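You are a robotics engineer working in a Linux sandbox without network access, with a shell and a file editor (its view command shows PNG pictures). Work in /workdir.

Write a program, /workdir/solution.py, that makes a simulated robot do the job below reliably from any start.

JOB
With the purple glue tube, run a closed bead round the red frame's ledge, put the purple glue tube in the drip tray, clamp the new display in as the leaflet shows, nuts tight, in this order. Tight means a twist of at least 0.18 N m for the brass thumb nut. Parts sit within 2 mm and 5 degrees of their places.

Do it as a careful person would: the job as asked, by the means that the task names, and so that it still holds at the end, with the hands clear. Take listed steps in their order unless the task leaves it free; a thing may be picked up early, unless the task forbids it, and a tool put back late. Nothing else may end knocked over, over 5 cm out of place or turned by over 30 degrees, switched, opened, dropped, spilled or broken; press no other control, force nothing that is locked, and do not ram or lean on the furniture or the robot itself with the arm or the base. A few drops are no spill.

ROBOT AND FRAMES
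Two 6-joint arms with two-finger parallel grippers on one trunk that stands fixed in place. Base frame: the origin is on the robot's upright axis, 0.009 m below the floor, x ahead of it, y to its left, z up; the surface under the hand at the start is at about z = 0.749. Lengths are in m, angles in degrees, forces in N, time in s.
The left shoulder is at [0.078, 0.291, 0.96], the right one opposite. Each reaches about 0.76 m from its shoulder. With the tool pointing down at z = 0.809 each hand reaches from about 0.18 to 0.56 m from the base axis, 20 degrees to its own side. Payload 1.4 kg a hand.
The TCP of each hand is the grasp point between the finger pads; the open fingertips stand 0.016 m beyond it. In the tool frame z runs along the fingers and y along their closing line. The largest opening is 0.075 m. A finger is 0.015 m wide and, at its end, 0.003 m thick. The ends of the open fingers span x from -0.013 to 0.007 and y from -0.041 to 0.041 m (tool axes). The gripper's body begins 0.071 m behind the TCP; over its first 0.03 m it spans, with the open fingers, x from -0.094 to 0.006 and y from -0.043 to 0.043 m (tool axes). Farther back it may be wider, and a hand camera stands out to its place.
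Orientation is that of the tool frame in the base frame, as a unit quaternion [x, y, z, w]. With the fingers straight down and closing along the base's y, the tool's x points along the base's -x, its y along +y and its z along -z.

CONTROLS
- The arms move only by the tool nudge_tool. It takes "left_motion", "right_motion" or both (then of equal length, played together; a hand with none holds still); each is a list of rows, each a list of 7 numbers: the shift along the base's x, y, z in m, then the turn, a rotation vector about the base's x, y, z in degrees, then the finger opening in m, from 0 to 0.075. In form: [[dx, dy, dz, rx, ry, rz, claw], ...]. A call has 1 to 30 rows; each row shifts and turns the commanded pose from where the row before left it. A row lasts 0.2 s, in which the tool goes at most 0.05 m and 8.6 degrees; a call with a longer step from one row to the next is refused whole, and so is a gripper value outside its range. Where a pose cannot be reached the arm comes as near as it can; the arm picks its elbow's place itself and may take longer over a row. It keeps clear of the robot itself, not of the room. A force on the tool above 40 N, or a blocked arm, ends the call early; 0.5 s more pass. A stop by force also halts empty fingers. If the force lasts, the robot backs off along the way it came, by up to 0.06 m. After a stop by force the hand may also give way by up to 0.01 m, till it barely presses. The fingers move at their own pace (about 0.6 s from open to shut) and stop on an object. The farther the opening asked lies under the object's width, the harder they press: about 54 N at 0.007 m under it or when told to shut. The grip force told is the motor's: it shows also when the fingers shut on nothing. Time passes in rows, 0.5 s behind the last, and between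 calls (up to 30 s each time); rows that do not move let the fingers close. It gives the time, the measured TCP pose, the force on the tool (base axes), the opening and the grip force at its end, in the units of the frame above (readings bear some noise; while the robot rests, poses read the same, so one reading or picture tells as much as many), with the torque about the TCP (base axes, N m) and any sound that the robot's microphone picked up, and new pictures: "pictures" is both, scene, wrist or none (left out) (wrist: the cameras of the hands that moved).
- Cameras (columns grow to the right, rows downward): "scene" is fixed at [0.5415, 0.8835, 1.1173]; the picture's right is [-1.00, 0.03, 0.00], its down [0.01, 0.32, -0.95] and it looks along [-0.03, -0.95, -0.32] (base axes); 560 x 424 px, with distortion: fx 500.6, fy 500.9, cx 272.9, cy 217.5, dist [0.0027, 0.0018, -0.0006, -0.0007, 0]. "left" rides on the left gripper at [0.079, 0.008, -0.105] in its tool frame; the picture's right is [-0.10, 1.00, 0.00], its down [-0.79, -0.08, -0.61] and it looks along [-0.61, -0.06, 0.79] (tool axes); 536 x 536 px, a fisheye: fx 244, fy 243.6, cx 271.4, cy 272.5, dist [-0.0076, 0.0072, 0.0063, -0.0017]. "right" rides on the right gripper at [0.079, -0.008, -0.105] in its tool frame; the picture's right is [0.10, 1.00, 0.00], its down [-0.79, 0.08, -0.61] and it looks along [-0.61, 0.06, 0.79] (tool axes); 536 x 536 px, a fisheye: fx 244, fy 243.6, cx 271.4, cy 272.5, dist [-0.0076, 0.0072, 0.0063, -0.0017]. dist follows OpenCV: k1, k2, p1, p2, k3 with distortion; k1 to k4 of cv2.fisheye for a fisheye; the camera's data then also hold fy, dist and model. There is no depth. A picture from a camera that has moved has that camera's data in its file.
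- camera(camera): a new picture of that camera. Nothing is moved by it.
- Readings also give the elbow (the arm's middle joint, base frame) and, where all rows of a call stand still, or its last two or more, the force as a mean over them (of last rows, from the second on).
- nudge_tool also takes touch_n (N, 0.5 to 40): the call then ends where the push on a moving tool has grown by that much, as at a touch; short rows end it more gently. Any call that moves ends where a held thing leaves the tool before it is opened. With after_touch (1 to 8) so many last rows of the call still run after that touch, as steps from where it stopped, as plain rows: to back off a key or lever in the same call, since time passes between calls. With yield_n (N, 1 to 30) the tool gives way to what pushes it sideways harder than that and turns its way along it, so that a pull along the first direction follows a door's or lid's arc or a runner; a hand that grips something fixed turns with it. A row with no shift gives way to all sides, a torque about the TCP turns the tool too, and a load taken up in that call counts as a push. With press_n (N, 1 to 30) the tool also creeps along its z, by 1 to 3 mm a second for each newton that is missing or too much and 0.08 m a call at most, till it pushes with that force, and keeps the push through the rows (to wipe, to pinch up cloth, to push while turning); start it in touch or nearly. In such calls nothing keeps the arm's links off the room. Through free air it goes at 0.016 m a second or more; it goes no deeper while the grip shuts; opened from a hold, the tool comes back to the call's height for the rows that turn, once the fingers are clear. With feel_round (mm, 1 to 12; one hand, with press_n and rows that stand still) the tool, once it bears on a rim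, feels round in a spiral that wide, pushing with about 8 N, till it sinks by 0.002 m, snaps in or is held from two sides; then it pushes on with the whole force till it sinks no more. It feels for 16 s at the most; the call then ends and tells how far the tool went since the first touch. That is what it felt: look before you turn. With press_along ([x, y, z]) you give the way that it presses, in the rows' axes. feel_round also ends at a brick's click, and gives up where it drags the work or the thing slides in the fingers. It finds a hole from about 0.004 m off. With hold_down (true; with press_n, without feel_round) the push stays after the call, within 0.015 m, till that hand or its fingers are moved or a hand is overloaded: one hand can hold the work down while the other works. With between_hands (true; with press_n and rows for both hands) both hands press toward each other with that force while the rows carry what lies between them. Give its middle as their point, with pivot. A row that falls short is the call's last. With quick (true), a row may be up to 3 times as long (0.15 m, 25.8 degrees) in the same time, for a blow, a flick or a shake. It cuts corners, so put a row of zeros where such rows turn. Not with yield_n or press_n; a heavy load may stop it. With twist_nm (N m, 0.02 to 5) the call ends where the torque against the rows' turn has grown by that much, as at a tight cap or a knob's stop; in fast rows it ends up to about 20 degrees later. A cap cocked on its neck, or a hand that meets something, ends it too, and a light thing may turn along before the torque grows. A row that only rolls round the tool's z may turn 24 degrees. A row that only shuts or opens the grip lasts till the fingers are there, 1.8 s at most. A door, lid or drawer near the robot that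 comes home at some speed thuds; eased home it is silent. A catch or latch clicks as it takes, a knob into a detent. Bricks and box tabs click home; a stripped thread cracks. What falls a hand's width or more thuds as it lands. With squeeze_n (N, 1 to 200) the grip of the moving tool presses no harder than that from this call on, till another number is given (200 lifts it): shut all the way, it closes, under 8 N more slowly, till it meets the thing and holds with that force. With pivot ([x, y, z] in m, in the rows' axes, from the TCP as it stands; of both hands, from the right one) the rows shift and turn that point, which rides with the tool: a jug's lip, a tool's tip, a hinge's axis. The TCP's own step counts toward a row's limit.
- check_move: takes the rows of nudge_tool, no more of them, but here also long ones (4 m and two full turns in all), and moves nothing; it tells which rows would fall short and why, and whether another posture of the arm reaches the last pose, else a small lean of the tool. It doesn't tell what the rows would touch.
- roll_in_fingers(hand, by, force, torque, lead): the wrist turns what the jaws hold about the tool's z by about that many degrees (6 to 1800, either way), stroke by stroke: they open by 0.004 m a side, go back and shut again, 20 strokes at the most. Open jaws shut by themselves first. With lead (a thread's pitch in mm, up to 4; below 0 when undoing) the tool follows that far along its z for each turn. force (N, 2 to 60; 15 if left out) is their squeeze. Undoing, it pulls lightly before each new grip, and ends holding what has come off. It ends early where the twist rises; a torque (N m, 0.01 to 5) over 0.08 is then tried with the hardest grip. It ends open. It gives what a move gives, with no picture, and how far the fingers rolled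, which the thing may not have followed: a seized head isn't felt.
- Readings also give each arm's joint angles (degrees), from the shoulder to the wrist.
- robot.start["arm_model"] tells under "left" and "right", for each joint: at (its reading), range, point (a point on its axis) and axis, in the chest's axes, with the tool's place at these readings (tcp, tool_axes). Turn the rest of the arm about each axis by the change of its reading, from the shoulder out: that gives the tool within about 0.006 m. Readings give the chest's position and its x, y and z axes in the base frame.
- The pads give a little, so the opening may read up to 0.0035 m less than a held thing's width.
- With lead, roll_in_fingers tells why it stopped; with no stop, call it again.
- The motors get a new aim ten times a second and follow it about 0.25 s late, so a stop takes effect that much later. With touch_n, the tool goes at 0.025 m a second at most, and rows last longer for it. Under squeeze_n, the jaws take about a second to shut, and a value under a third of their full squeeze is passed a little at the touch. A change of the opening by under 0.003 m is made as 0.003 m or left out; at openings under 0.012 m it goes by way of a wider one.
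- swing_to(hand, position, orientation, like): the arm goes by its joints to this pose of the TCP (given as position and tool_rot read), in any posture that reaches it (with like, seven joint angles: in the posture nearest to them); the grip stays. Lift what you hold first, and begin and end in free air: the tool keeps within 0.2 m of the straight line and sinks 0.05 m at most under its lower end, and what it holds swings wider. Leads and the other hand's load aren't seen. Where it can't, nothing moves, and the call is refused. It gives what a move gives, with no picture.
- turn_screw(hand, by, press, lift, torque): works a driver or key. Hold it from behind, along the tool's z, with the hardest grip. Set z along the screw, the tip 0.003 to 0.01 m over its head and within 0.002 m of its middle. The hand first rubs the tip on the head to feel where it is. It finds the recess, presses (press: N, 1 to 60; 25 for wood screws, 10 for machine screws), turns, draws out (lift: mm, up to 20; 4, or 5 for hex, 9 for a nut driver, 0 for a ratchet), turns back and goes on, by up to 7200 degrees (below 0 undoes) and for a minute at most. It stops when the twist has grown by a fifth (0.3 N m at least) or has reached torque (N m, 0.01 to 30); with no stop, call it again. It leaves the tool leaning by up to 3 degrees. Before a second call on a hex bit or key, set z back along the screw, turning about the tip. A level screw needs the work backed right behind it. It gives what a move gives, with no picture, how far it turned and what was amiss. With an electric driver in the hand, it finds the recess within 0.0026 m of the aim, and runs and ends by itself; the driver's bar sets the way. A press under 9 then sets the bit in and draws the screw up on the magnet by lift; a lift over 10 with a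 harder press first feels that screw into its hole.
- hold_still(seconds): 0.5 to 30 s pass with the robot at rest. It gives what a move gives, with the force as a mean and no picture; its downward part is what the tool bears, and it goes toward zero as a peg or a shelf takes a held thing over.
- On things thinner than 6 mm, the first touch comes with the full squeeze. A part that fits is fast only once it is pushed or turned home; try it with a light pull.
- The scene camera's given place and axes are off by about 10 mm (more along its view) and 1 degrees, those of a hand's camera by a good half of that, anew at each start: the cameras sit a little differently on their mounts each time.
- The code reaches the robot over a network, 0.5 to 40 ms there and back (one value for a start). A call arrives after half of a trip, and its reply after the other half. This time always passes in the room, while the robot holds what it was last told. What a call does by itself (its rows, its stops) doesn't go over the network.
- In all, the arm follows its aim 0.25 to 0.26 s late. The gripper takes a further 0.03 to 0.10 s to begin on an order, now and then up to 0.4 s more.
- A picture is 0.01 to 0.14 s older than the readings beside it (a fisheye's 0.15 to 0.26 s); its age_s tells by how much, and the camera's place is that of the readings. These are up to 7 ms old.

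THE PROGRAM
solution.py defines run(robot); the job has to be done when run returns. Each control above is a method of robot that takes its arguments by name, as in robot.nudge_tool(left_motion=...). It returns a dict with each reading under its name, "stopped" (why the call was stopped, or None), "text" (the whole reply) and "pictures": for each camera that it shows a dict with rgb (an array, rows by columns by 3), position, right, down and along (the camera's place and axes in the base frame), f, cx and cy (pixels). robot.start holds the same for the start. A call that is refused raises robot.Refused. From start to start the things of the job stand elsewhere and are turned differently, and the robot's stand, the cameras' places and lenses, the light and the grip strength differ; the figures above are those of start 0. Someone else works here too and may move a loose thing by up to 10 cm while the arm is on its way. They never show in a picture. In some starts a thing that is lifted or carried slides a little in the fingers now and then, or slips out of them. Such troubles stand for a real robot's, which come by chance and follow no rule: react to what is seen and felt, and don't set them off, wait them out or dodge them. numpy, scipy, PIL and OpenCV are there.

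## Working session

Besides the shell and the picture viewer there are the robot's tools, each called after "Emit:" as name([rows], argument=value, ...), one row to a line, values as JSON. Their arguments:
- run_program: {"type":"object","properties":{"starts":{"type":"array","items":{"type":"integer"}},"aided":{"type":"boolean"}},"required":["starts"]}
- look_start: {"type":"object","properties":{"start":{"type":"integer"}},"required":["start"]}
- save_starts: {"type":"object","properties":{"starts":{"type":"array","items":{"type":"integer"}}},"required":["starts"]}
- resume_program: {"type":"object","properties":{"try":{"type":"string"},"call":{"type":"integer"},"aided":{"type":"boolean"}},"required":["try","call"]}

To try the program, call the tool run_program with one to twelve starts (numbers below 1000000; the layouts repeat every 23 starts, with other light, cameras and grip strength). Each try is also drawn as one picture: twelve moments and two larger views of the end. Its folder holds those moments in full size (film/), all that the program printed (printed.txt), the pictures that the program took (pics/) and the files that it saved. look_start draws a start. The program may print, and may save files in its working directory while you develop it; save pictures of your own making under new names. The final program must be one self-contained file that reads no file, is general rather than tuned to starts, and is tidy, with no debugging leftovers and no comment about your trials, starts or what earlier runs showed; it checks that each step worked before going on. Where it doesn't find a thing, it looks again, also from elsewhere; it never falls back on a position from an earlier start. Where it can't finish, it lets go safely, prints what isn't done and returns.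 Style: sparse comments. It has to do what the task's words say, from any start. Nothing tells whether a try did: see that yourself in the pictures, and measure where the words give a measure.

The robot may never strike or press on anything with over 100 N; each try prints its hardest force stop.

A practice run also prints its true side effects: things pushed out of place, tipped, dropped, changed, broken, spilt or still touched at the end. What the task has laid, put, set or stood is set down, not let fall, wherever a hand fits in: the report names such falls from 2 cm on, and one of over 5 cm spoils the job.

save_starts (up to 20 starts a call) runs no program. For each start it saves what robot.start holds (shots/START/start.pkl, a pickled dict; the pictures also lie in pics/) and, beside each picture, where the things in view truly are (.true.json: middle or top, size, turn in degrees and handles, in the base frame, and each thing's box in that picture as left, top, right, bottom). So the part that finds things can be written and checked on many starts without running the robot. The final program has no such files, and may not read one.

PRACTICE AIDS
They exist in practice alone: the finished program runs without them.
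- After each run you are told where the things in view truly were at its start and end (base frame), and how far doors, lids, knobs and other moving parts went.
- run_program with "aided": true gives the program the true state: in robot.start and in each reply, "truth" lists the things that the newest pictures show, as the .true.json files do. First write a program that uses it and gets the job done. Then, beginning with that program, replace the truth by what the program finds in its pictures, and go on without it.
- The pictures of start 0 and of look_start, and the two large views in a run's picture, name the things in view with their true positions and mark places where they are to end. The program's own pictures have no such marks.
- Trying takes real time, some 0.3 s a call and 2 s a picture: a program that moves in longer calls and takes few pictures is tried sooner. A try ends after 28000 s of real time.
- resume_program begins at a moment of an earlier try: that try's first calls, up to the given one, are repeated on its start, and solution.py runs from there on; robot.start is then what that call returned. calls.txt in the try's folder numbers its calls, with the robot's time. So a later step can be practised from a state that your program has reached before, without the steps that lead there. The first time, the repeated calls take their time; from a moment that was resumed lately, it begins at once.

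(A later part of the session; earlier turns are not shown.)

```bash
cd /workdir && wc -l src/*.py my/*.py my/*.sh && cat src/job.py
```

```text
   340 src/arm.py
    68 src/cam.py
   147 src/fit.py
    49 src/grip.py
   116 src/hands.py
   342 src/job.py
   111 src/kin.py
   174 src/look.py
    50 src/parts.py
   179 src/plan.py
    29 src/press.py
    97 src/scan.py
   191 src/things.py
    32 src/tube.py
    13 my/bd.py
   194 my/com.py
    52 my/dev.py
    37 my/e1.py
    10 my/e10.py
    19 my/e11.py
    21 my/e12.py
    10 my/e13.py
    24 my/e14.py
    29 my/e15.py
    26 my/e16.py
    20 my/e17.py
    16 my/e18.py
    20 my/e19.py
    20 my/e2.py
    18 my/e20.py
    20 my/e21.py
    36 my/e3.py
    17 my/e4.py
    17 my/e5.py
    13 my/e6.py
    17 my/e7.py
     7 my/e8.py
    16 my/e9.py
    21 my/ebase.py
     9 my/ed.py
    50 my/fake.py
    14 my/j0.py
    17 my/kin.py
    20 my/lay.py
     8 my/lg.py
    11 my/mont.py
    11 my/pk.py
    11 my/pl.py
    27 my/plot.py
    16 my/pm.py
    68 my/smoke.py
    22 my/stub.py
    24 my/t1.py
    28 my/t10.py
    24 my/t11.py
    30 my/t12.py
    14 my/t13.py
     9 my/t14.py
    20 my/t15.py
    36 my/t16.py
    24 my/t17.py
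    19 my/t18.py
     8 my/t19.py
    23 my/t2.py
    10 my/t20.py
    11 my/t21.py
    16 my/t22.py
     9 my/t23.py
     8 my/t24.py
    11 my/t26.py
    17 my/t27.py
    14 my/t28.py
    14 my/t29.py
    17 my/t3.py
    21 my/t30.py
    21 my/t31.py
    11 my/t32.py
     9 my/t33.py
     8 my/t34.py
    26 my/t35.py
    17 my/t36.py
    17 my/t37.py
    11 my/t4.py
    11 my/t40.py
    11 my/t41.py
    27 my/t42.py
    34 my/t43.py
    44 my/t44.py
    15 my/t45.py
    11 my/t46.py
    13 my/t47.py
    11 my/t48.py
    20 my/t49.py
     9 my/t5.py
     9 my/t50.py
    15 my/t6.py
    10 my/t60.py
    15 my/t61.py
    22 my/t62.py
    12 my/t63.py
    17 my/t64.py
    11 my/t65.py
     8 my/t66.py
     9 my/t67.py
    18 my/t68.py
    10 my/t69.py
    10 my/t7.py
    14 my/t70.py
    12 my/t71.py
    12 my/t72.py
    14 my/t73.py
    69 my/t8.py
    25 my/t9.py
     7 my/top.py
     8 my/x1.py
    37 my/x2.py
    82 my/xbase.py
     3 my/call.sh
     3 my/d.sh
     3 my/mk.sh
     3 my/s.sh
  4093 total


# ------------------------------------------------------------------ the job

BEAD, LEDGE = (loop(rounded(0.0322, 0.0743, LEDGE_Z, 0.0055), LIGHT, spacing=spacing) for spacing in (0.0049, 0.001))


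class Job(Handler):
    NOZZLE_GAP = 0.0019
    STRIDE = 7.5
    # The twist read holds up to 0.12 N m of the wrist's own friction.
    TIGHT = 0.33

    def __init__(self, robot):
        super().__init__(robot)
        self.pressure = 25
        self.dry = list(range(len(BEAD)))

    def over_ledge(self, station, yaw, height):
        """The tube's pose at a station of the bead, leaning away from the studs."""
        at = BEAD["at"][station]
        return self.press.pose @ self.frame @ pose(at + Z * height, rot(-Y * at[0] * 3.2) @ rot(Z * yaw))

    def gluing_yaw(self, arm, grasp):
        return min(((max(self.cost(arm, self.over_ledge(k, yaw, 0) @ grasp, 0.02, self.tube) for k in range(0, len(BEAD), 11)), yaw)
                    for yaw in rad(np.arange(0, 360, 20))), key=first)

    def take_tube(self):
        arm = self.pick(self.tube, lambda arm, grasp: self.gluing_yaw(arm, grasp)[0] + 40 * norm(self.tray.centre - arm.chain.foot))
        self.tube.sheathed = False
        return arm

    def run_bead(self):
        tube, arm = self.tube, self.take_tube()
        yaw = self.gluing_yaw(arm, inv(tube.hold))[1]
        self.travel(arm, self.over_ledge(0, yaw, 0.035) @ inv(tube.hold))
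        lap = [arm.reach(self.over_ledge(k, yaw, 0) @ inv(tube.hold)) for k in range(0, len(BEAD), 7)]
        self.watch(arm, apply(self.press.pose, Z * 0.02), 0.22, 45, lap)
        self.measure(arm)
        arm.glide(self.over_ledge(0, yaw, 0.008) @ inv(tube.hold))
        for _ in range(4):
            while self.dry:
                self.dose(arm, self.dry[0], yaw)
                self.dry.pop(0)
            self.dry = self.gaps(arm, yaw)
            if not self.dry:
                return self.rise(arm, 0.04)
            self.pressure += 3
        raise Setback("the bead of glue does not close")

    def skim(self, arm, station, yaw):
        """Carry the nozzle along above the ledge."""
        here = norm(apply(self.press.pose @ self.frame, BEAD["at"]) - self.tube.pose[:3, 3], axis=1).argmin()
        way = np.linspace(here, here + wrap(station - here, len(BEAD)), 12).round().astype(int) % len(BEAD)
        for stations in (way[:1], dict.fromkeys(way)):
            arm.trace([arm.reach(self.over_ledge(k, yaw, 0.01) @ inv(self.tube.hold)) for k in stations], speed=0.3)

    def dose(self, arm, station, yaw):
        goal = functools.partial(self.over_ledge, station, yaw, self.NOZZLE_GAP)
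        if norm(gap(self.tube.pose, goal())[:3] * [1, 1, 3]) > 0.01:
            self.skim(arm, station, yaw)
            self.measure(arm)
        self.align(arm, goal, (*(1.8 - 0.9 * abs(self.press.pose[:2, :3] @ BEAD["out"][station])), 0.8, 2, 2, 4))
        arm.grip(0, 2, squeeze_n=self.pressure)
        DEV.say("dose", station, arm.reply[arm.side + "_finger_force"], arm.opening)  #DEV
        arm.grip(0, 1, squeeze_n=self.tube.squeeze)

    def gaps(self, arm, yaw):
        """The stations near which the pale ledge still shows instead of black glue."""
        nearness, paleness = np.zeros(len(LEDGE)), np.ones(len(LEDGE))
        for station in range(0, len(BEAD), 11):
            self.skim(arm, station, yaw)
            view = self.unloaded(self.measure(arm)[1]).without(self.press.pose, STUDS[:, None] + PIN)
            points = apply(self.press.pose @ self.frame, LEDGE["at"] - np.multiply.outer([0.5, 2.6, 3.2, 3.8], LEDGE["out"]) * MM)
            uv = view.pixel(points)
            light = view.sample(view.rgb, uv) @ LIGHT
            floor = ndimage.median_filter(light[1:].max(0), 31, mode="wrap")
            near = ndimage.minimum_filter(view.sees(uv).all(0), 17, mode="wrap") * sharpness(view, points[0])
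            paleness = np.where(near > nearness, ndimage.uniform_filter(light[0], 3, mode="wrap") / (floor + 1), paleness)
            nearness = np.maximum(near, nearness)
        print("paleness", np.percentile(paleness, [10, 50, 90, 99, 100]) * 100, paleness.argmax(), "near", np.percentile(nearness, [0, 10, 50])); np.save("pale", [paleness, nearness])  #DEV
        return np.flatnonzero((cdist(BEAD["at"], LEDGE["at"][paleness > 0.62]) < 0.003).any(1)).tolist()

    def lying_in_tray(self, arm):
        tube, options = self.tube, []
        body = np.concatenate(TUBE_SOLIDS)
        for heading, pitch, roll in itertools.product((-98, -90, -82, 82, 90, 98), (6, 14, 22), range(0, 360, 15)):
            axes = rot(Z * rad(heading)) @ rot(X * rad(90 - pitch)) @ rot(Z * rad(roll))
            points = body @ axes.T
            lying = pose(-(points.min(0) + points.max(0)) / 2 * [1, 1, 0] + Z * (0.006 - points[:, 2].min()), axes)
            fall = apply(lying, Z * 0.076)[2] - 0.015
            edgewise = math.asin(axes[2, 0])
            for x in (-0.012, 0, 0.012):
                T = moved(lying, (x, -0.011 * edgewise * np.sign(axes[1, 0]), 0))
                tool = self.tray.pose @ T @ inv(tube.hold)
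                if tool[2, 2] < 0 and arm.solve(moved(tool, Z * 0.04)) is not None:
                    cost = self.cost(arm, tool, 0.035, tube) + (fall / 0.012) ** 4 + 60 * abs(x) + (edgewise / 1.1) ** 6 + abs(abs(heading) - 90) / 10
                    options.append((cost, T))
        cost, T = min(options, key=first, default=(np.inf, None))
        if cost == np.inf:
            raise Setback("the drip tray is out of reach")
        print(f"tray cost {cost:.1f}", T[:3, 3] / MM, deg(arm.solve(self.tray.pose @ T @ inv(tube.hold))).round())  #DEV
        return T

    def lay_tube(self):
        tube, tray = self.tube, self.tray
        if tray.lost:
            self.search(tray)
        arm = self.take_tube()
        lying = self.lying_in_tray(arm)
        self.travel(arm, moved(tray.pose @ lying, Z * 0.04) @ inv(tube.hold))
        self.refit(tray, [self.unloaded(self.look(arm))], (5, 5, 1.5, 0.3, 0.3, 3))
        arm.glide(moved(tray.pose @ lying, Z * 0.005) @ inv(tube.hold), 0.03)
        arm.settle(tray.pose @ lying @ inv(tube.hold), within=(3, 3, 1.5, 2, 2, 2), tries=5)
        self.release(arm, 0.04, 0.045)
        views = self.glances(arm, tray.centre, 0.22, 2)
        tube.lost = not self.spot(tube, views, around(tray.centre, 0.07), [0.004, 0.016])
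        if tube.lost or (abs(apply(inv(tray.pose), tube.centre)) > [0.045, 0.03, 0.026]).any():
            raise Setback("the glue tube is not lying in the drip tray")

    def in_frame(self, height):
        return self.press.pose @ self.frame @ pose(Z * height)

    def seat_display(self):
        display = self.display
        if display.lost:
            self.search(display)
        if any(arm.load for arm in self.arms) or not display.near(self.in_frame(0.005), (5, 5, 4, 4, 6, 3)):
            self.fitted = []
            arm, _ = self.bring(display, self.in_frame(0.01))
            tips = apply(inv(display.hold), hand_points(0.07))[:, 2].min()
            self.align(arm, lambda: self.in_frame(0.009 - min(tips, 0)), (0.45, 0.5, 0.8, 0.6, 1, 0.3))
            self.release(arm)
        self.fitted, arm = [display], display.hand
        self.park(self.other(arm))
        for _ in range(4):
            hidden = self.hidden_rim(arm)
            if len(hidden) < 4:
                return
            self.rub(arm, -self.press.pose[:3, :3] @ unit(hidden["out"].mean(0)))
        raise Setback("the display does not lie flush in the frame")

    def hidden_rim(self, arm):
        """Where the display rides up on the frame, it hides the red rim from a camera across from it."""
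        views, amounts, across = [], [], []
        for side in unit(np.array([[0.42, 0.15, 1], [-0.48, 0.05, 1]])) @ self.press.pose[:3, :3].T:
            self.vantage(arm, apply(self.press.pose, Z * 0.013), 0.14, lambda back: 20 * norm(back - side) ** 2)
            views.append(self.anchor(arm).without(self.press.pose, STUDS[:, None] + PIN))
        self.follow_frame(views)
        self.display.pose = self.in_frame(0.005)
        self.refit(self.display, views, (4, 4, 1, 0.3, 0.3, 2))
        points = apply(self.in_frame(0), RIM["at"] + np.multiply.outer(np.arange(-3.5, 3.6, 0.25), RIM["out"]) * MM)
        for view in views:
            colour = view.sample(view.rgb, view.pixel(points))
            amounts.append(np.maximum(colour[..., 0] - 1.25 * colour[..., 1:].max(2), 0).sum(0))
            sight = RIM["at"] - apply(inv(self.press.pose), view.pose[:3, 3])
            slope = (sight * RIM["out"]).sum(1) / -sight[:, 2]
            across.append(view.sees(view.pixel(points)).all(0) & (slope > 0.2) & (slope < 0.9))
        amounts, across = np.array(amounts), np.array(across)
        hidden = across & (amounts < 0.12 * np.percentile(amounts[across], 80))
        print("rim", across.any(0).sum(), np.percentile(amounts[across], [0, 3, 10, 50, 80]), np.flatnonzero(hidden.any(0)), apply(inv(self.press.pose), [v.pose[:3, 3] for v in views]).ravel() / MM)  #DEV
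        return RIM[hidden.any(0)]

    def rub(self, arm, way):
        """Slide the display a little with the fingertips."""
        touch = self.in_frame(0.01) @ inv(self.display.hold)
        arm.claw = 0
        self.travel(arm, moved(touch, Z * 0.012))
        self.anchor(arm)
        arm.glide(moved(touch, -Z * 0.006), 0.02, free=False)
        arm.trace([arm.reach(moved(touch, 0.005 * way - Z * 0.006))], free=False, rest=3)
        self.rise(arm, 0.03)
        arm.claw = OPEN

    def lay_pad(self):
        place = between(self.press.pose, self.press.pose @ self.frame, 0.5)
        arm, goal = self.bring(self.pad, moved(place, Z * 0.0095))
        self.align(arm, lambda: goal, (0.5, 0.5, 0.8, 0.8, 1.2, 0.7))
        self.release(arm)
        self.check(self.pad, moved(goal, -Z * 0.002), (1.1, 1.1, 2, 3, 4, 2))
        self.fitted.append(self.pad)

    def fit_plate(self):
        plate = self.plate
        arm, goal = self.bring(plate, moved(self.press.pose, Z * 0.038))
        self.align(arm, lambda: goal, (0.45, 0.45, 1, 0.7, 0.7, 0.3))
        arm.ease(moved(goal, -Z * 0.009) @ inv(plate.hold), plate.hold[:3, 3], (0.5, 0.5, 1, 0.8, 0.8, 0.4), 0.003, False)
        self.measure(arm)
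        seat = moved(goal, -Z * 0.0225)
        for T in line(plate.pose, seat, 0.003):
            arm.trace([arm.reach(T @ inv(plate.hold))], free=False)
        self.measure(arm)
        if apply(inv(self.press.pose) @ plate.pose, STUDS * [1, 1, 0])[:, 2].max() > 0.03:
            self.rise(arm, 0.03)
            raise Setback("the press plate caught on the studs")
        self.release(arm)
        self.check(plate, seat, (2, 2, 2.5, 2, 2, 2))
        self.fitted.append(plate)

    def start_nut(self, k):
        top = self.press.pose @ pose(STUDS[k])
        nut = min((nut for nut in self.nuts if nut.stud is None),
                  key=lambda nut: (nut.home is None, nut.lost or norm(nut.centre - top[:3, 3])))
        try:
            arm, goal = self.bring(nut, moved(top, Z * 0.002))
        except Awkward:
            self.shunt(nut)
            raise
        self.align(arm, lambda: goal, (0.5, 0.5, 0.8, 1.5, 1.5, 5))
        arm.ease(moved(goal, -Z * 0.007) @ inv(nut.hold), nut.hold[:3, 3], (0.5, 0.5, 0.8, 1.5, 1.5, 5), 0.0025, False)
        self.measure(arm)
        print("nut at", gap(top, nut.pose)[:3] / MM)  #DEV
        if not nut.near(moved(goal, -Z * 0.008), (2.5, 2.5, 4, 15, 15, 360)):
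            self.rise(arm, 0.02)
            raise Setback("the thumb nut missed its stud")
        self.release(arm, 0.025)
        self.check(nut, moved(goal, -Z * 0.008), (3, 3, 4, 15, 15, 360))
        nut.stud = k

    def shunt(self, nut):
        """Set a nut down nearer by, or nearer upright."""
        spots = [other.home[:3, 3] for other in self.nuts if other.home is not None and other.home[2, 2] > 0.99]
        spots.append(apply(self.press.pose, (-0.038, 0, 0.024)))
        ways = [(0, np.eye(4)), *((20, nut.on_rim(heading)) for heading in range(45, 360, 90))]
        places = [(rank + 20 * norm(spot[:2] - [0.33, 0]), moved(way, spot + Z * 0.002)) for rank, way in ways for spot in spots]
        known = {}

        def best(arm, grasp):
            options = [(rank, *self.turned(arm, nut, place, grasp, known)) for rank, place in places]
            return min(((rank + cost, T) for rank, cost, T in options), key=first)

        arm = self.pick(nut, lambda arm, grasp: best(arm, grasp)[0])
        print("shunt", best(arm, inv(nut.hold))[0], best(arm, inv(nut.hold))[1][:3, 2:].T.ravel() * 100)  #DEV
        self.set_down(arm, best(arm, inv(nut.hold))[1])

    def stroke_poses(self, nut):
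        """The arm and the longest clockwise sweep of tool poses round a nut."""
        options = []
        for arm, tilt in itertools.product(self.arms, (0, 10, 20, 30, 40)):
            sweep = [pinch(arm.bearing(nut.centre) + turn, rad(tilt), 0.005) for turn in rad(np.arange(112, -113, -self.STRIDE))]
            costs = np.array([self.cost(arm, moved(T, nut.pose[:3, 3]), nut.gape, nut) for T in sweep])
            runs, _ = ndimage.label((costs < 4) & [arm.solve(moved(T, nut.pose[:3, 3] + Z * 0.02)) is not None for T in sweep])
            options += [(run.start - run.stop + tilt / 5 + 2 * costs[run].mean(), arm, sweep[run]) for run, in ndimage.find_objects(runs)]
        if not options:
            raise Setback("no hand can turn the thumb nut")
        _, arm, sweep = min(options, key=first)
        hasattr(nut, "said") or print("strokes", arm.side, len(sweep), deg(math.acos(-sweep[0][2, 2])).round()); nut.said = 1  #DEV
        return arm, sweep

    def gauge(self, arm, nut):
        """How high a nut stands over the plate."""
        view, stud = self.anchor(arm), apply(self.press.pose, STUDS[nut.stud])
        fit = max((nut.match([view], pose(stud - Z * depth), (0.4, 0.4, 3, 0.1, 0.1, 0.01)) for depth in (0.006, 0.009, 0.012)),
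                  key=lambda fit: fit.count)
        DEV.tell(self, "gauge", nut, fit)  #DEV
        if not fit.good:
            raise Setback("the thumb nut does not show on its stud")
        nut.pose = pose([*stud[:2], fit.pose[2, 3]])
        return apply(inv(self.plate.pose), nut.pose[:3, 3])[2] - 0.008

    def straddle(self, nut):
        arm, sweep = self.stroke_poses(nut)
        self.park(self.other(arm))
        arm.claw = nut.gape
        self.travel(arm, moved(sweep[0], nut.pose[:3, 3] + Z * 0.02))
        self.gauge(arm, nut)
        arm.glide(moved(sweep[0], nut.pose[:3, 3]), 0.03)
        return arm, sweep

    def stroke(self, arm, nut, sweep, squeeze, step):
        """Turn a nut through one sweep; gives the degrees after which it came tight, if it did."""
        path = [arm.reach(moved(T, nut.pose[:3, 3])) for T in sweep]
        arm.settle(arm.place(path[0]), within=(2, 2, 1.5, 3, 3, 5), tries=4)
        arm.grip(0, 4, squeeze_n=squeeze)
        if abs(arm.opening - nut.width) > 0.004:
            raise Setback("the fingers missed the thumb nut")
        turned, twists = np.inf, []
        for k in range(1, len(path), step):
            arm.trace(path[k:k + step], free=False, rest=2)
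            twists.append(arm.twist(nut.centre))
            if twists[-1] > self.TIGHT:
                turned = (k + step - 1) * self.STRIDE
                break
        print(f"  stroke {nut.stud}", " ".join(f"{t * 100:.0f}" for t in twists), "F%.0f" % arm.reply[arm.side + "_finger_force"] if step < 9 else "")  #DEV
        arm.grip(nut.gape, 2)
        return turned

    def run_down(self, k):
        nut = next(nut for nut in self.nuts if nut.stud == k)
        arm, sweep = self.straddle(nut)
        lead = (len(sweep) - 1) * self.STRIDE / 360 * MM
        for _ in range(7):
            count = min(5, int((self.gauge(arm, nut) - 0.0003) / lead))
            if count < 1:
                return self.rise(arm, 0.03)
            for _ in range(count):
                self.stroke(arm, nut, sweep, 15, 30)
                nut.pose = moved(nut.pose, -Z * lead)
                arm.trace([arm.reach(moved(T, nut.pose[:3, 3])) for T in sweep[-2::-1]], rest=1)
        if self.gauge(arm, nut) > 0.0025:
            raise Setback("the thumb nut does not run down its stud")
        self.rise(arm, 0.03)

    def tighten(self):
        """Go round the nuts crosswise till none of them gives any more."""
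        for _ in range(14):
            turns = []
            for nut in sorted(self.nuts, key=lambda nut: nut.stud):
                arm, sweep = self.straddle(nut)
                turns.append(self.stroke(arm, nut, sweep, 50, 3))
                self.rise(arm, 0.03)
            if max(turns) < 30:
                return
        raise Setback("the thumb nuts do not come tight")

    def steps(self):
        yield "finding the things", self.take_stock
        yield "the bead of glue", self.run_bead
        yield "the glue tube into the drip tray", self.lay_tube
        yield "the display into the frame", self.seat_display
        yield "the rubber pad onto the display", self.lay_pad
        yield "the press plate over the studs", self.fit_plate
        for k in range(len(STUDS)):
            yield f"thumb nut {k + 1} onto its stud", functools.partial(self.start_nut, k)
            yield f"thumb nut {k + 1} down to the plate", functools.partial(self.run_down, k)
        yield "the thumb nuts tight", self.tighten

    def recover(self):
        for arm in self.arms:
            with contextlib.suppress(Setback):
                if not arm.load and arm.tool[2, 3] < self.table + 0.12:
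                    self.release(arm, 0.04)

    def attempt(self, step):
        for _ in range(DEV.tries):
            try:
                step()
                return True
            except Setback as why:
                print(f"Setback: {why}.")
                self.recover()
        return False
```

```bash
cd /workdir && cat src/hands.py
```

```text
# ------------------------------------------------------- picking and placing

class Handler(Lookout):
    """Takes things up and sets them down."""

    def choose(self, thing, use):
        """The best arm and grasp for a thing, given the cost of using it so."""
        options = [(effort + 0.6 * self.cost(arm, thing.pose @ grasp, thing.gape), arm, grasp)
                   for arm, (effort, grasp) in itertools.product(self.arms, thing.grasps())]
        best = np.inf, None, None
        for cost, arm, grasp in sorted(options, key=first):
            if cost < best[0] and arm.solve(thing.approach(grasp, 0.035)) is not None:
                best = min(best, (cost + use(arm, grasp), arm, grasp), key=first)
        cost, arm, grasp = best
        if not arm:
            raise Awkward(f"no hand can get at the {thing.name}")
        print(f"choose {thing.name} {arm.side} cost {cost:.1f} q", deg(arm.solve(thing.pose @ grasp)).round())  #DEV
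        return arm, grasp

    def pick(self, thing, use):
        for arm in self.arms:
            if arm.load is thing:
                return arm
        if thing.lost:
            self.search(thing)
        arm, grasp = self.choose(thing, use)
        arm.claw = OPEN
        self.park(self.other(arm))
        views = self.glances(arm, thing.centre, 0.19, 1, [apply(thing.approach(grasp, 0.035), arm.mount[:3, 3])])
        self.refit(thing, views, (4, 4, 1, 1, 1, thing.spread[5]))
        self.travel(arm, thing.approach(grasp, 0.035))
        self.refit(thing, [view := self.look(arm)], thing.nearby * np.array([3, 3, 1, 1, 1, 3]))
        self.refit(thing, [*views, view], thing.nearby * np.array(thing.spread))
        arm.claw = thing.gape
        arm.glide(thing.approach(grasp, 0.014))
        arm.settle(thing.approach(grasp, 0.012), within=(1.5, 1.5, 2, 2, 2, 2))
        self.refit(thing, [self.look(arm)], thing.nearby * np.array([2, 2, 0.3, 0.5, 0.5, 1]))
        arm.ease(thing.pose @ grasp, within=(1.2, 1.2, 0.8, 1.2, 1.2, 1.5))
        hold = thing.held(arm.tool)
        arm.clasp(8)
        arm.grip(0, 2, squeeze_n=thing.squeeze)
        print(f"gripped {thing.name} {arm.opening:.4f}", arm.reply[arm.side + "_finger_force"])  #DEV
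        if abs(arm.opening - thing.width) > (0.03 if thing is self.tube else 0.004) or arm.opening < 0.008:
            raise Setback(f"the fingers missed the {thing.name}")
        if thing.home is None:
            thing.home = thing.pose
        thing.hold, thing.hand, arm.load = hold, arm, thing
        arm.friction.forget(0.5)
        self.rise(arm, thing.lift, 0.025)
        return arm

    def turned(self, arm, thing, goal, grasp, known):
        """The cheapest of the ways round that a thing can go into its place, with its cost."""
        options = []
        for turn in rad(thing.turns):
            T = goal @ pose(axes=rot(Z * turn))
            key = arm, *np.round(T @ grasp, 3).ravel()
            if key not in known:
                known[key] = self.cost(arm, T @ grasp, min(thing.width + 0.012, OPEN), thing)
                if arm.solve(moved(T @ grasp, Z * 0.02)) is None:
                    known[key] = np.inf
            options.append((known[key], T))
        return min(options, key=first)

    def bring(self, thing, goal):
        """Carry a thing to just above goal, watched by the other hand."""
        known = {}
        arm = self.pick(thing, lambda arm, grasp: self.turned(arm, thing, goal, grasp, known)[0])
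        cost, goal = self.turned(arm, thing, goal, inv(thing.hold), {})
        print(f"bring cost {cost:.1f}", cost < np.inf and deg(arm.solve(goal @ inv(thing.hold))).round())  #DEV
        if cost == np.inf:
            raise Awkward(f"the {thing.name} cannot reach its place as it is held")
        self.travel(arm, moved(goal, Z * 0.016) @ inv(thing.hold))
        self.watch(arm, goal[:3, 3], 0.2, 35)
        self.measure(arm)
        arm.glide(moved(goal, Z * 0.005) @ inv(thing.hold), 0.02)
        self.measure(arm)
        return arm, goal

    def align(self, arm, goal, within):
        """Steer the held thing to goal(), till the cameras agree that it is there."""
        thing = arm.load
        for slack in (1.2, 1.2, 1.3, 1.5, 1.8, 2.2):
            arm.settle(goal() @ inv(thing.hold), thing.hold[:3, 3], within, 16)
            self.measure(arm)
            miss = arm.miss(goal() @ inv(thing.hold), thing.hold[:3, 3], within)
            DEV.say("align", miss)  #DEV
            if norm(miss.reshape(2, 3), axis=1).max() < slack:
                return
        raise Setback(f"the {thing.name} does not come to rest over its place")

    def release(self, arm, height=0.035, back=0.0):
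        arm.load = None
        arm.grip(min(OPEN, arm.opening + 0.014), 3)
        arm.friction.forget(0.5)
        if back:
            arm.glide(arm.tool @ pose(-Z * back), 0.03, free=False)
        self.rise(arm, height)

    def check(self, thing, goal, within):
        """See that a thing that was let go lies in its place."""
        views = [self.anchor(arm) for arm in self.arms]
        thing.pose = goal
        self.refit(thing, views, (3, 3, 3, 2, 2, thing.spread[5]))
        print(f"check {thing.name}", gap(np.eye(4), inv(goal) @ thing.pose) / metric(np.ones(6)))  #DEV
        if not thing.near(goal, within):
            raise Setback(f"the {thing.name} does not sit right")

    def set_down(self, arm, place):
        thing = arm.load
        self.travel(arm, moved(place, Z * 0.02) @ inv(thing.hold))
        arm.glide(moved(place, Z * 0.004) @ inv(thing.hold), 0.02)
        arm.settle(place @ inv(thing.hold), within=(3, 3, 1.2, 3, 3, 3), tries=4, free=False)
        self.release(arm)
```

```bash
cd /workdir && cat src/look.py src/things.py
```

```text
# ------------------------------------------------------------ finding things

class Lookout(Bench):
    """Finds the things and keeps both arms calibrated on the press."""

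    SURVEY = [(20, 0.25, 10), (15, 0.47, 25), (-12, 0.5, 30), (-40, 0.48, 25), (-55, 0.3, 5), (-15, 0.25, 5)]

    def __init__(self, robot):
        super().__init__(robot)
        self.frame = np.eye(4)
        self.fitted = []

    def look(self, arm):
        other = self.other(arm)
        joints = balls(other, other.q)[[4, 8, 10], :3]
        cube = box(*[(-0.035, 0.035)] * 3)
        view = arm.look().without(other.tool, gripper_solids(other.opening))
        return view.without(np.eye(4), [np.r_[a + cube, b + cube] for a, b in zip(joints, joints[1:])])

    def unloaded(self, view):
        for thing in filter(None, (arm.load for arm in self.arms)):
            view = view.without(thing.pose, [solid for solid in thing.solids if solid is not SHEET])
        return view

    def survey(self, arm):
        views = []
        for place in self.SURVEY:
            self.travel(arm, self.berth(arm, *place))
            views.append(self.unloaded(self.look(arm)))
        return views

    def glances(self, arm, target, distance, count, eyes=()):
        views = []
        for _ in range(count):
            self.vantage(arm, target, distance, afresh(target, [*eyes, *(view.pose[:3, 3] for view in views)], 50))
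            views.append(self.unloaded(self.look(arm)))
        return views

    def watch(self, arm, target, distance, steep, coming=()):
        """Have the other hand's camera look on."""
        self.vantage(self.other(arm), target, distance, afresh(target, apply(arm.tool, arm.mount[:3, 3]), steep), coming)

    def take_stock(self):
        for arm in self.arms:
            self.park(arm)
        everything = []
        for arm in self.arms:
            views = self.survey(arm)
            self.calibrate(arm, views)
            views += self.glances(arm, self.press.centre, 0.24, 3)
            self.calibrate(arm, views[-3:])
            self.park(arm)
            for view in views:
                view.pose = arm.place(view.q) @ arm.mount
            everything += views
        for thing in self.things[1:]:
            self.spot(thing, everything, BENCH, [thing.rest])
        self.posts = relief(everything, self.table)
        for thing in (self.display, self.pad, self.tray, self.stand):
            if not thing.lost:
                self.posts = self.posts[norm(self.posts - thing.centre, axis=1) > 0.15]
        if self.tube.lost:
            self.search(self.tube)
        self.floor = self.table + 0.006

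    def calibrate(self, arm, views):
        seen = [(view, fits[0]) for view in views if (fits := self.press.candidates([view], BENCH + Z * (self.table - TABLE_Z), 2))]
        seen = [(view, fit) for view, fit in seen if fit.count > 150]
        if self.press.lost and seen:
            T = max((fit for _, fit in seen), key=lambda fit: fit.count).pose
            self.press.pose, self.press.lost = level(T), False
            self.table = T[2, 3] + TABLE_Z
        arm.sightings += [sighting(view, fit, 0.0005, rad(0.08)) for view, fit in seen]
        if not arm.sightings:
            raise Setback("the press with the red frame is not in sight")
        arm.calibrate(self.press.pose)

    def spot(self, thing, views, region, heights):
        rivals = [other for other in self.things if type(other) is type(thing) and other is not thing and not other.lost]
        for height in heights:
            for fit in thing.candidates(views, region + Z * (self.table + height)):
                if all(norm(gap(fit.pose, other.pose)[:2]) > 0.015 for other in rivals):
                    thing.pose, thing.lost = thing.upright(fit.pose), False
                    DEV.tell(self, "spot", thing, fit)  #DEV
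                    return True
        return False

    def search(self, thing):
        """Look for a thing round its last place, then all over the bench."""
        heights = sorted({thing.rest, 0.0, 0.012, 0.024, 0.036}, key=lambda height: height != thing.rest)
        free = [arm for arm in self.arms if not arm.load]
        if thing.pose is not None:
            target = np.r_[thing.centre[:2], self.table + 0.03]
            arm = min(self.arms, key=lambda arm: norm(target - arm.chain.foot) + 0.2 * (arm not in free))
            with contextlib.suppress(Setback):
                if self.spot(thing, self.glances(arm, target, 0.27, 4), around(target, 0.18), heights):
                    return
        if not self.spot(thing, [view for arm in free for view in self.survey(arm)], BENCH, heights):
            raise Setback(f"the {thing.name} is not in sight")

    def refit(self, thing, views, spread=None):
        fits = [thing.match(views, moved(thing.pose, shift), spread, prior=thing.pose) for shift in NEARBY]
        fit = max(fits, key=lambda fit: fit.count)
        DEV.tell(self, "refit", thing, fit)  #DEV
        if not fit.good:
            thing.lost = True
            raise Setback(f"the {thing.name} is not where it was")
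        thing.pose = thing.upright(fit.pose)

    def marks(self, eye):
        """The edges of the press as it now looks."""
        covered = self.plate in self.fitted
        parts = [BASE_EDGES]
        if not covered:
            parts.append(shifted(RIM if self.fitted else FRAME_EDGES, self.frame))
        if self.pad in self.fitted:
            T = inv(self.press.pose) @ self.fitted[-1].pose
            parts.append(shifted(plate_edges(apply(inv(T), eye)) if covered else PAD_EDGES, T))
        bare = [stud for k, stud in enumerate(STUDS) if all(nut.stud != k for nut in self.nuts)]
        if bare:
            parts.append(stud_edges(eye, 0.026 if covered else 0.005, bare))
        return np.concatenate(parts)

    def find_marks(self, view):
        view, fits = self.unloaded(view), []
        for nut in self.nuts:
            if nut.stud is not None:
                view = view.without(nut.pose, nut.solids)
        for shift, reaches in [(0, (6, 3, 2)), *((shift, (10, 6, 3, 2)) for shift in NEARBY)]:
            fits.append(Fit([view], self.marks, moved(self.press.pose, shift), (5, 5, 5, 1, 1, 1), reaches, self.press.pose))
            if fits[-1].support > 0.75:
                break
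        return max(fits, key=lambda fit: fit.count)

    def anchor(self, arm):
        """A picture whose camera pose, and with it the hand's, is set right by the press."""
        view = self.look(arm)
        fit = self.find_marks(view)
        before = arm.tool  #DEV
        if fit.support > 0.45 and fit.count > 50:
            if fit.support > 0.65 and fit.count > 150 and all(abs(q - arm.q).max() > rad(15) for q, _, _ in arm.sightings):
                arm.sightings.append(sighting(view, fit, 0.0005, rad(0.08)))
                arm.calibrate(self.press.pose)
            arm.pin(sighting(view, fit), self.press.pose)
            view.pose = arm.tool @ arm.mount
        DEV.say(f"{'anchor' if fit.support > 0.55 else 'WEAK'} {arm.side} {fit.count} {fit.support:.2f}", gap(before, arm.tool)[:3] / MM); arm.log[-1] += (view.pose,)  #DEV
        return view

    def follow_frame(self, views):
        """The frame lies loose between its guides."""
        views = [self.unloaded(view) for view in views]
        fit = Fit(views, RIM if self.fitted else FRAME_EDGES, self.press.pose @ self.frame, (0.7, 0.7, 0.01, 0.01, 0.01, 0.4), (4, 2))
        if fit.support > 0.6 and fit.count > 30:
            self.frame = inv(self.press.pose) @ fit.pose
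        DEV.say(f"frame {fit.count} {fit.support:.2f}", gap(np.eye(4), self.frame)[[0, 1, 5]] * [1000, 1000, 57.3])  #DEV

    def measure(self, arm):
        """See with both cameras how the held thing sits in the hand."""
        thing = arm.load
        views = [self.anchor(self.other(arm)), self.anchor(arm)]
        fit = thing.match(views, arm.tool @ thing.hold, thing.play, (6, 3, 2))
        if fit.support < 0.8:
            swings = [pose(axes=rot(Y * angle)) for angle in rad([-20, -12, -5, 5, 12, 20])]
            starts = [arm.tool @ slide @ thing.hold for slide in (*swings, *map(pose, NEARBY[1:, [0, 2, 1]]))]
            fit = max([fit, *(thing.match(views, T, thing.play, (10, 5, 3, 2)) for T in starts)], key=lambda each: each.count * (1 + 0.25 * (each is fit)))
        DEV.tell(self, "measure", thing, fit, arm.tool @ thing.hold)  #DEV
        if fit.support < 0.65 * thing.sure or fit.count < 15:
            raise Setback(f"the {thing.name} cannot be made out in the hand")
        thing.pose, thing.hold = fit.pose, inv(arm.tool) @ fit.pose
        if not self.fitted:
            self.follow_frame(views)
        return views


# ---------------------------------------------------- the things of the job

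NEARBY = 0.005 * np.array([0 * X, X, -X, Y, -Y])


def level(T):
    return pose(T[:3, 3], rot(Z * math.atan2(T[1, 0], T[0, 0])))


def blocks(*rows):
    """Rounded upright boxes from rows of (x, y, half x, half y, corner radius, bottom, top) in mm."""
    return np.array([[x, y, (low + high) / 2, a - r, b - r, (high - low) / 2, r] for x, y, a, b, r, low, high in rows]) * MM


def pinch(azimuth, tilt, clear, bite=0.007):
    """Tool pose whose fingertips end clear above a thing's underside and by bite past its middle."""
    height = clear + 0.007 * math.cos(tilt) + 0.006 * abs(math.sin(tilt))
    return pose(Z * height, facing(azimuth, tilt)) @ pose(Z * (bite - 0.016))


class Thing:
    """A thing of the job: how it looks, what room it takes and how it is held."""

    period, rest, size, sure = 180, 0.0, 0.05, 0.6
    spread, play, wobble = (6, 6, 8, 6, 6, 4), (2, 2, 2, 2, 2, 2), 0.0
    spots, tint = np.zeros((0, 3)), LIGHT
    squeeze, gape, weight, nearby = 12, OPEN, 0.0, 1.0

    def __init__(self, T=None):
        self.pose, self.lost, self.home = T, T is None, None

    @property
    def centre(self):
        return apply(self.pose, self.blocks[0, :3])

    def distance(self, points):
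        p = abs(apply(inv(self.pose), points)[:, None] - self.blocks[:, :3]) - self.blocks[:, 3:6]
        side = norm(np.maximum(p[..., :2], 0), axis=2) + np.minimum(p[..., :2].max(2), 0) - self.blocks[:, 6]
        outside = np.hypot(np.maximum(side, 0), np.maximum(p[..., 2], 0))
        return (outside + np.minimum(np.maximum(side, p[..., 2]), 0)).min()

    def near(self, T, within):
        return (abs(gap(np.eye(4), inv(T) @ self.pose)) < metric(within)).all()

    def coloured(self, views, T):
        shares = [np.zeros(0)]
        for view in views if len(self.spots) else []:
            uv = view.pixel(apply(T, self.spots))
            colour = view.sample(view.rgb, uv)[view.sees(uv)]
            shares.append(colour @ self.tint / (colour.mean(1) + 10))
        shares = np.concatenate(shares)
        self.shares = shares  #DEV
        return (shares < 0.15).sum() <= 0.25 * len(shares)

    def upright(self, T):
        return level(T) if T[2, 2] > math.cos(rad(self.wobble)) else T

    def match(self, views, guess, spread=None, reaches=(8, 4, 2), prior=None):
        fit = Fit(views, self.edges, guess, self.spread if spread is None else spread, reaches, prior)
        close = min(norm(gap(view.pose, fit.pose)[:3]) for view in views) < 0.5
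        fit.good = close and fit.support > self.sure and fit.count > 15 and self.coloured(views, fit.pose)
        return fit

    def seeds(self, views, ground, count):
        return scan(views, self.edges, ground, rad(np.arange(0, self.period, 5)), count)

    def candidates(self, views, ground, count=10):
        fits = [self.match(nearest(views, T @ pose(self.blocks[0, :3]), self.size), T) for T in self.seeds(views, ground, count)]
        return sorted((fit for fit in fits if fit.good), key=lambda fit: -fit.support * fit.count ** 0.25)

    def grasps(self):
        return [((tilt / 40) ** 2, pinch(rad(azimuth), rad(tilt), self.clear)) for azimuth in self.azimuths for tilt in self.tilts]

    def approach(self, grasp, distance):
        return moved(self.pose @ grasp, Z * distance)

    def held(self, tool):
        hold = inv(tool) @ self.pose
        middle = apply(hold, Z * inv(hold)[2, 3])
        return moved(hold, -Y * middle[1])


class Press(Thing):
    name, period, rest, sure = "press", 360, -TABLE_Z, 0.8
    spread = (20, 20, 30, 6, 6, 5)
    edges = PRESS_EDGES
    blocks = blocks((0, 0, 66, 112, 0, -12, 0), (0, 0, 36, 78, 8, 0, 6), *((x, y, 3, 3, 3, 0, 35) for x, y, _ in STUDS / MM))


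class Tray(Thing):
    name = "drip tray"
    edges = TRAY_EDGES
    blocks = blocks((0, 0, 110, 42, 0, 0, 4), *((107 * s, 0, 3, 42, 0, 0, 18) for s in (1, -1)),
                    *((0, 40 * s, 110, 3, 0, 0, 18) for s in (1, -1)))


class Stand(Thing):
    name, period, size, sure = "glue stand", 1, 0.03, 0.33
    spread = (6, 6, 2, 0.1, 0.1, 1)
    edges = staticmethod(stand_edges)
    blocks = blocks((0, 0, 20, 20, 20, 0, 62), (0, 0, 35, 35, 35, 0, 5))


class Tube(Thing):
    name, size, sure, lift = "glue tube", 0.02, 0.4, 0.075
    width, squeeze, gape, weight = 0.018, 8, 0.055, 0.4
    nearby = np.array([0.1, 1, 0.2, 1, 0.2, 0.5])
    spread, play = (5, 5, 5, 4, 4, 20), (4, 4, 3, 3, 3, 1)
    solids = TUBE_SOLIDS
    blocks = blocks((0, 0, 21, 12, 10, 22, 153), (0, 0, 3, 3, 3, 0, 22))
    LYING = pose((0, 0.076, 0.019), rot(X * rad(96)))
    sheathed = True

    def edges(self, eye):
        edges = np.concatenate([tube_outline(eye), tube_edges(eye)])
        return edges[edges["at"][:, 2] > 0.056 * self.sheathed]

    def seeds(self, views, ground, count):
        if self.sheathed:
            stands = scan(views, stand_edges, ground, np.zeros(1), 2)
            return [T @ pose(Z * 0.012, rot(Z * yaw)) for T in stands for yaw in rad([0, 45, 90, 135])]
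        edges = outline(apply(self.LYING, np.concatenate(TUBE_SOLIDS[1:])), Z, LIGHT, kind=EITHER)
        return [T @ self.LYING for T in scan(views, edges, ground, rad(np.arange(0, 360, 5)), count)]

    def grasps(self):
        turns = (-30, -15, 0, 15, 30) if self.sheathed else range(-90, 90, 15)
        return [(((tilt - 55) / 20) ** 2 + abs(turn) / 20, pose(Z * 0.095, facing(rad(side + turn), rad(tilt))))
                for side in (0, 180) for turn in turns for tilt in (45, 55, 65, 75, 90)]

    def approach(self, grasp, distance):
        T = self.pose @ grasp
        return moved(T, -1.6 * distance * unit(T[:3, 2] * [1, 1, 0.3]) if self.sheathed else Z * distance)

    def held(self, tool):
        hold = super().held(tool)
        return hold @ pose(axes=rot(Z * self.sheathed * wrap(math.atan2(-hold[1, 0], hold[1, 1]), np.pi)))


class Display(Thing):
    name, period, rest = "display", 360, 0.012
    edges, solids = DISPLAY_EDGES, [DISPLAY_SOLID]
    blocks = blocks((0, 0, 34, 76.5, 8, 0, 3))
    spots, tint = circle(0.002, 0.003, (0, 0.062), 4), RED
    width, squeeze, weight, clear, lift = 0.068, 30, 0.6, -0.001, 0.03
    azimuths, tilts, turns = (-90, 90), range(-15, 46, 5), (0,)


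class Pad(Thing):
    name, rest = "rubber pad", 0.012
    edges, solids = PAD_EDGES, [PAD_SOLID]
    blocks = blocks((0, 0, 28, 72, 0, 0, 8))
    spots, tint = rounded(0.02, 0.064, 0.008), ORANGE
    width, squeeze, weight, clear, lift = 0.056, 22, 0.7, 0.002, 0.03
    azimuths, tilts, turns = (-90, 90), range(-15, 46, 5), (0, 180)


class Plate(Thing):
    name, rest, size, sure = "press plate", 0.012, 0.06, 0.55
    edges, solids = staticmethod(plate_edges), [SHEET, KNOB]
    blocks = blocks((0, 0, 62, 84, 0, 0, 8), (0, 0, 15, 15, 15, 8, 35))
    width, squeeze, gape, weight, clear, lift = 0.03, 40, 0.06, 2.5, 0.014, 0.035
    azimuths, tilts, turns = range(0, 360, 10), range(0, 56, 5), (0, 180)


class Nut(Thing):
    name, period, size, sure = "thumb nut", 1, 0.01, 0.42
    spread, play, wobble = (6, 6, 6, 10, 10, 0.01), (2, 2, 2, 0.5, 0.5, 0.01), 13
    edges, solids = staticmethod(nut_edges), [NUT_SOLID]
    blocks = blocks((0, 0, 13, 13, 13, 0, 14))
    spots, tint = circle(0.007, 0.011, count=8), BRASS
    width, squeeze, gape, weight, clear, lift = 0.025, 30, 0.042, 0.5, 0.003, 0.03
    turns = range(0, 360, 15)
    stud = None

    @staticmethod
    def on_rim(heading):
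        return pose(Z * 0.0125, rot(Z * rad(heading)) @ rot(Y * rad(90))) @ pose(-Z * 0.009)

    def seeds(self, views, ground, count):
        ways = [np.eye(4)]
        if self.home is not None:
            ways += [*map(self.on_rim, range(0, 360, 30)), pose(Z * 0.014, rot(Y * np.pi))]
        return [T @ way for T in super().seeds(views, ground, count) for way in ways]

    def grasps(self):
        usual = itertools.product(self.turns, (0, 10, 20, 30, 40, 46, 50, 55, 60, 75, 90, 110, 130, 143, -130), [0.007])
        far = itertools.product(range(0, 360, 4), (46, 49, 52, 54), [0.003])
        return [(min(abs(tilt) / 40, 1.5) ** 2 + 500 * (0.007 - bite), pinch(rad(azimuth), rad(tilt), self.clear, bite))
                for azimuth, tilt, bite in (*usual, *far)]
```

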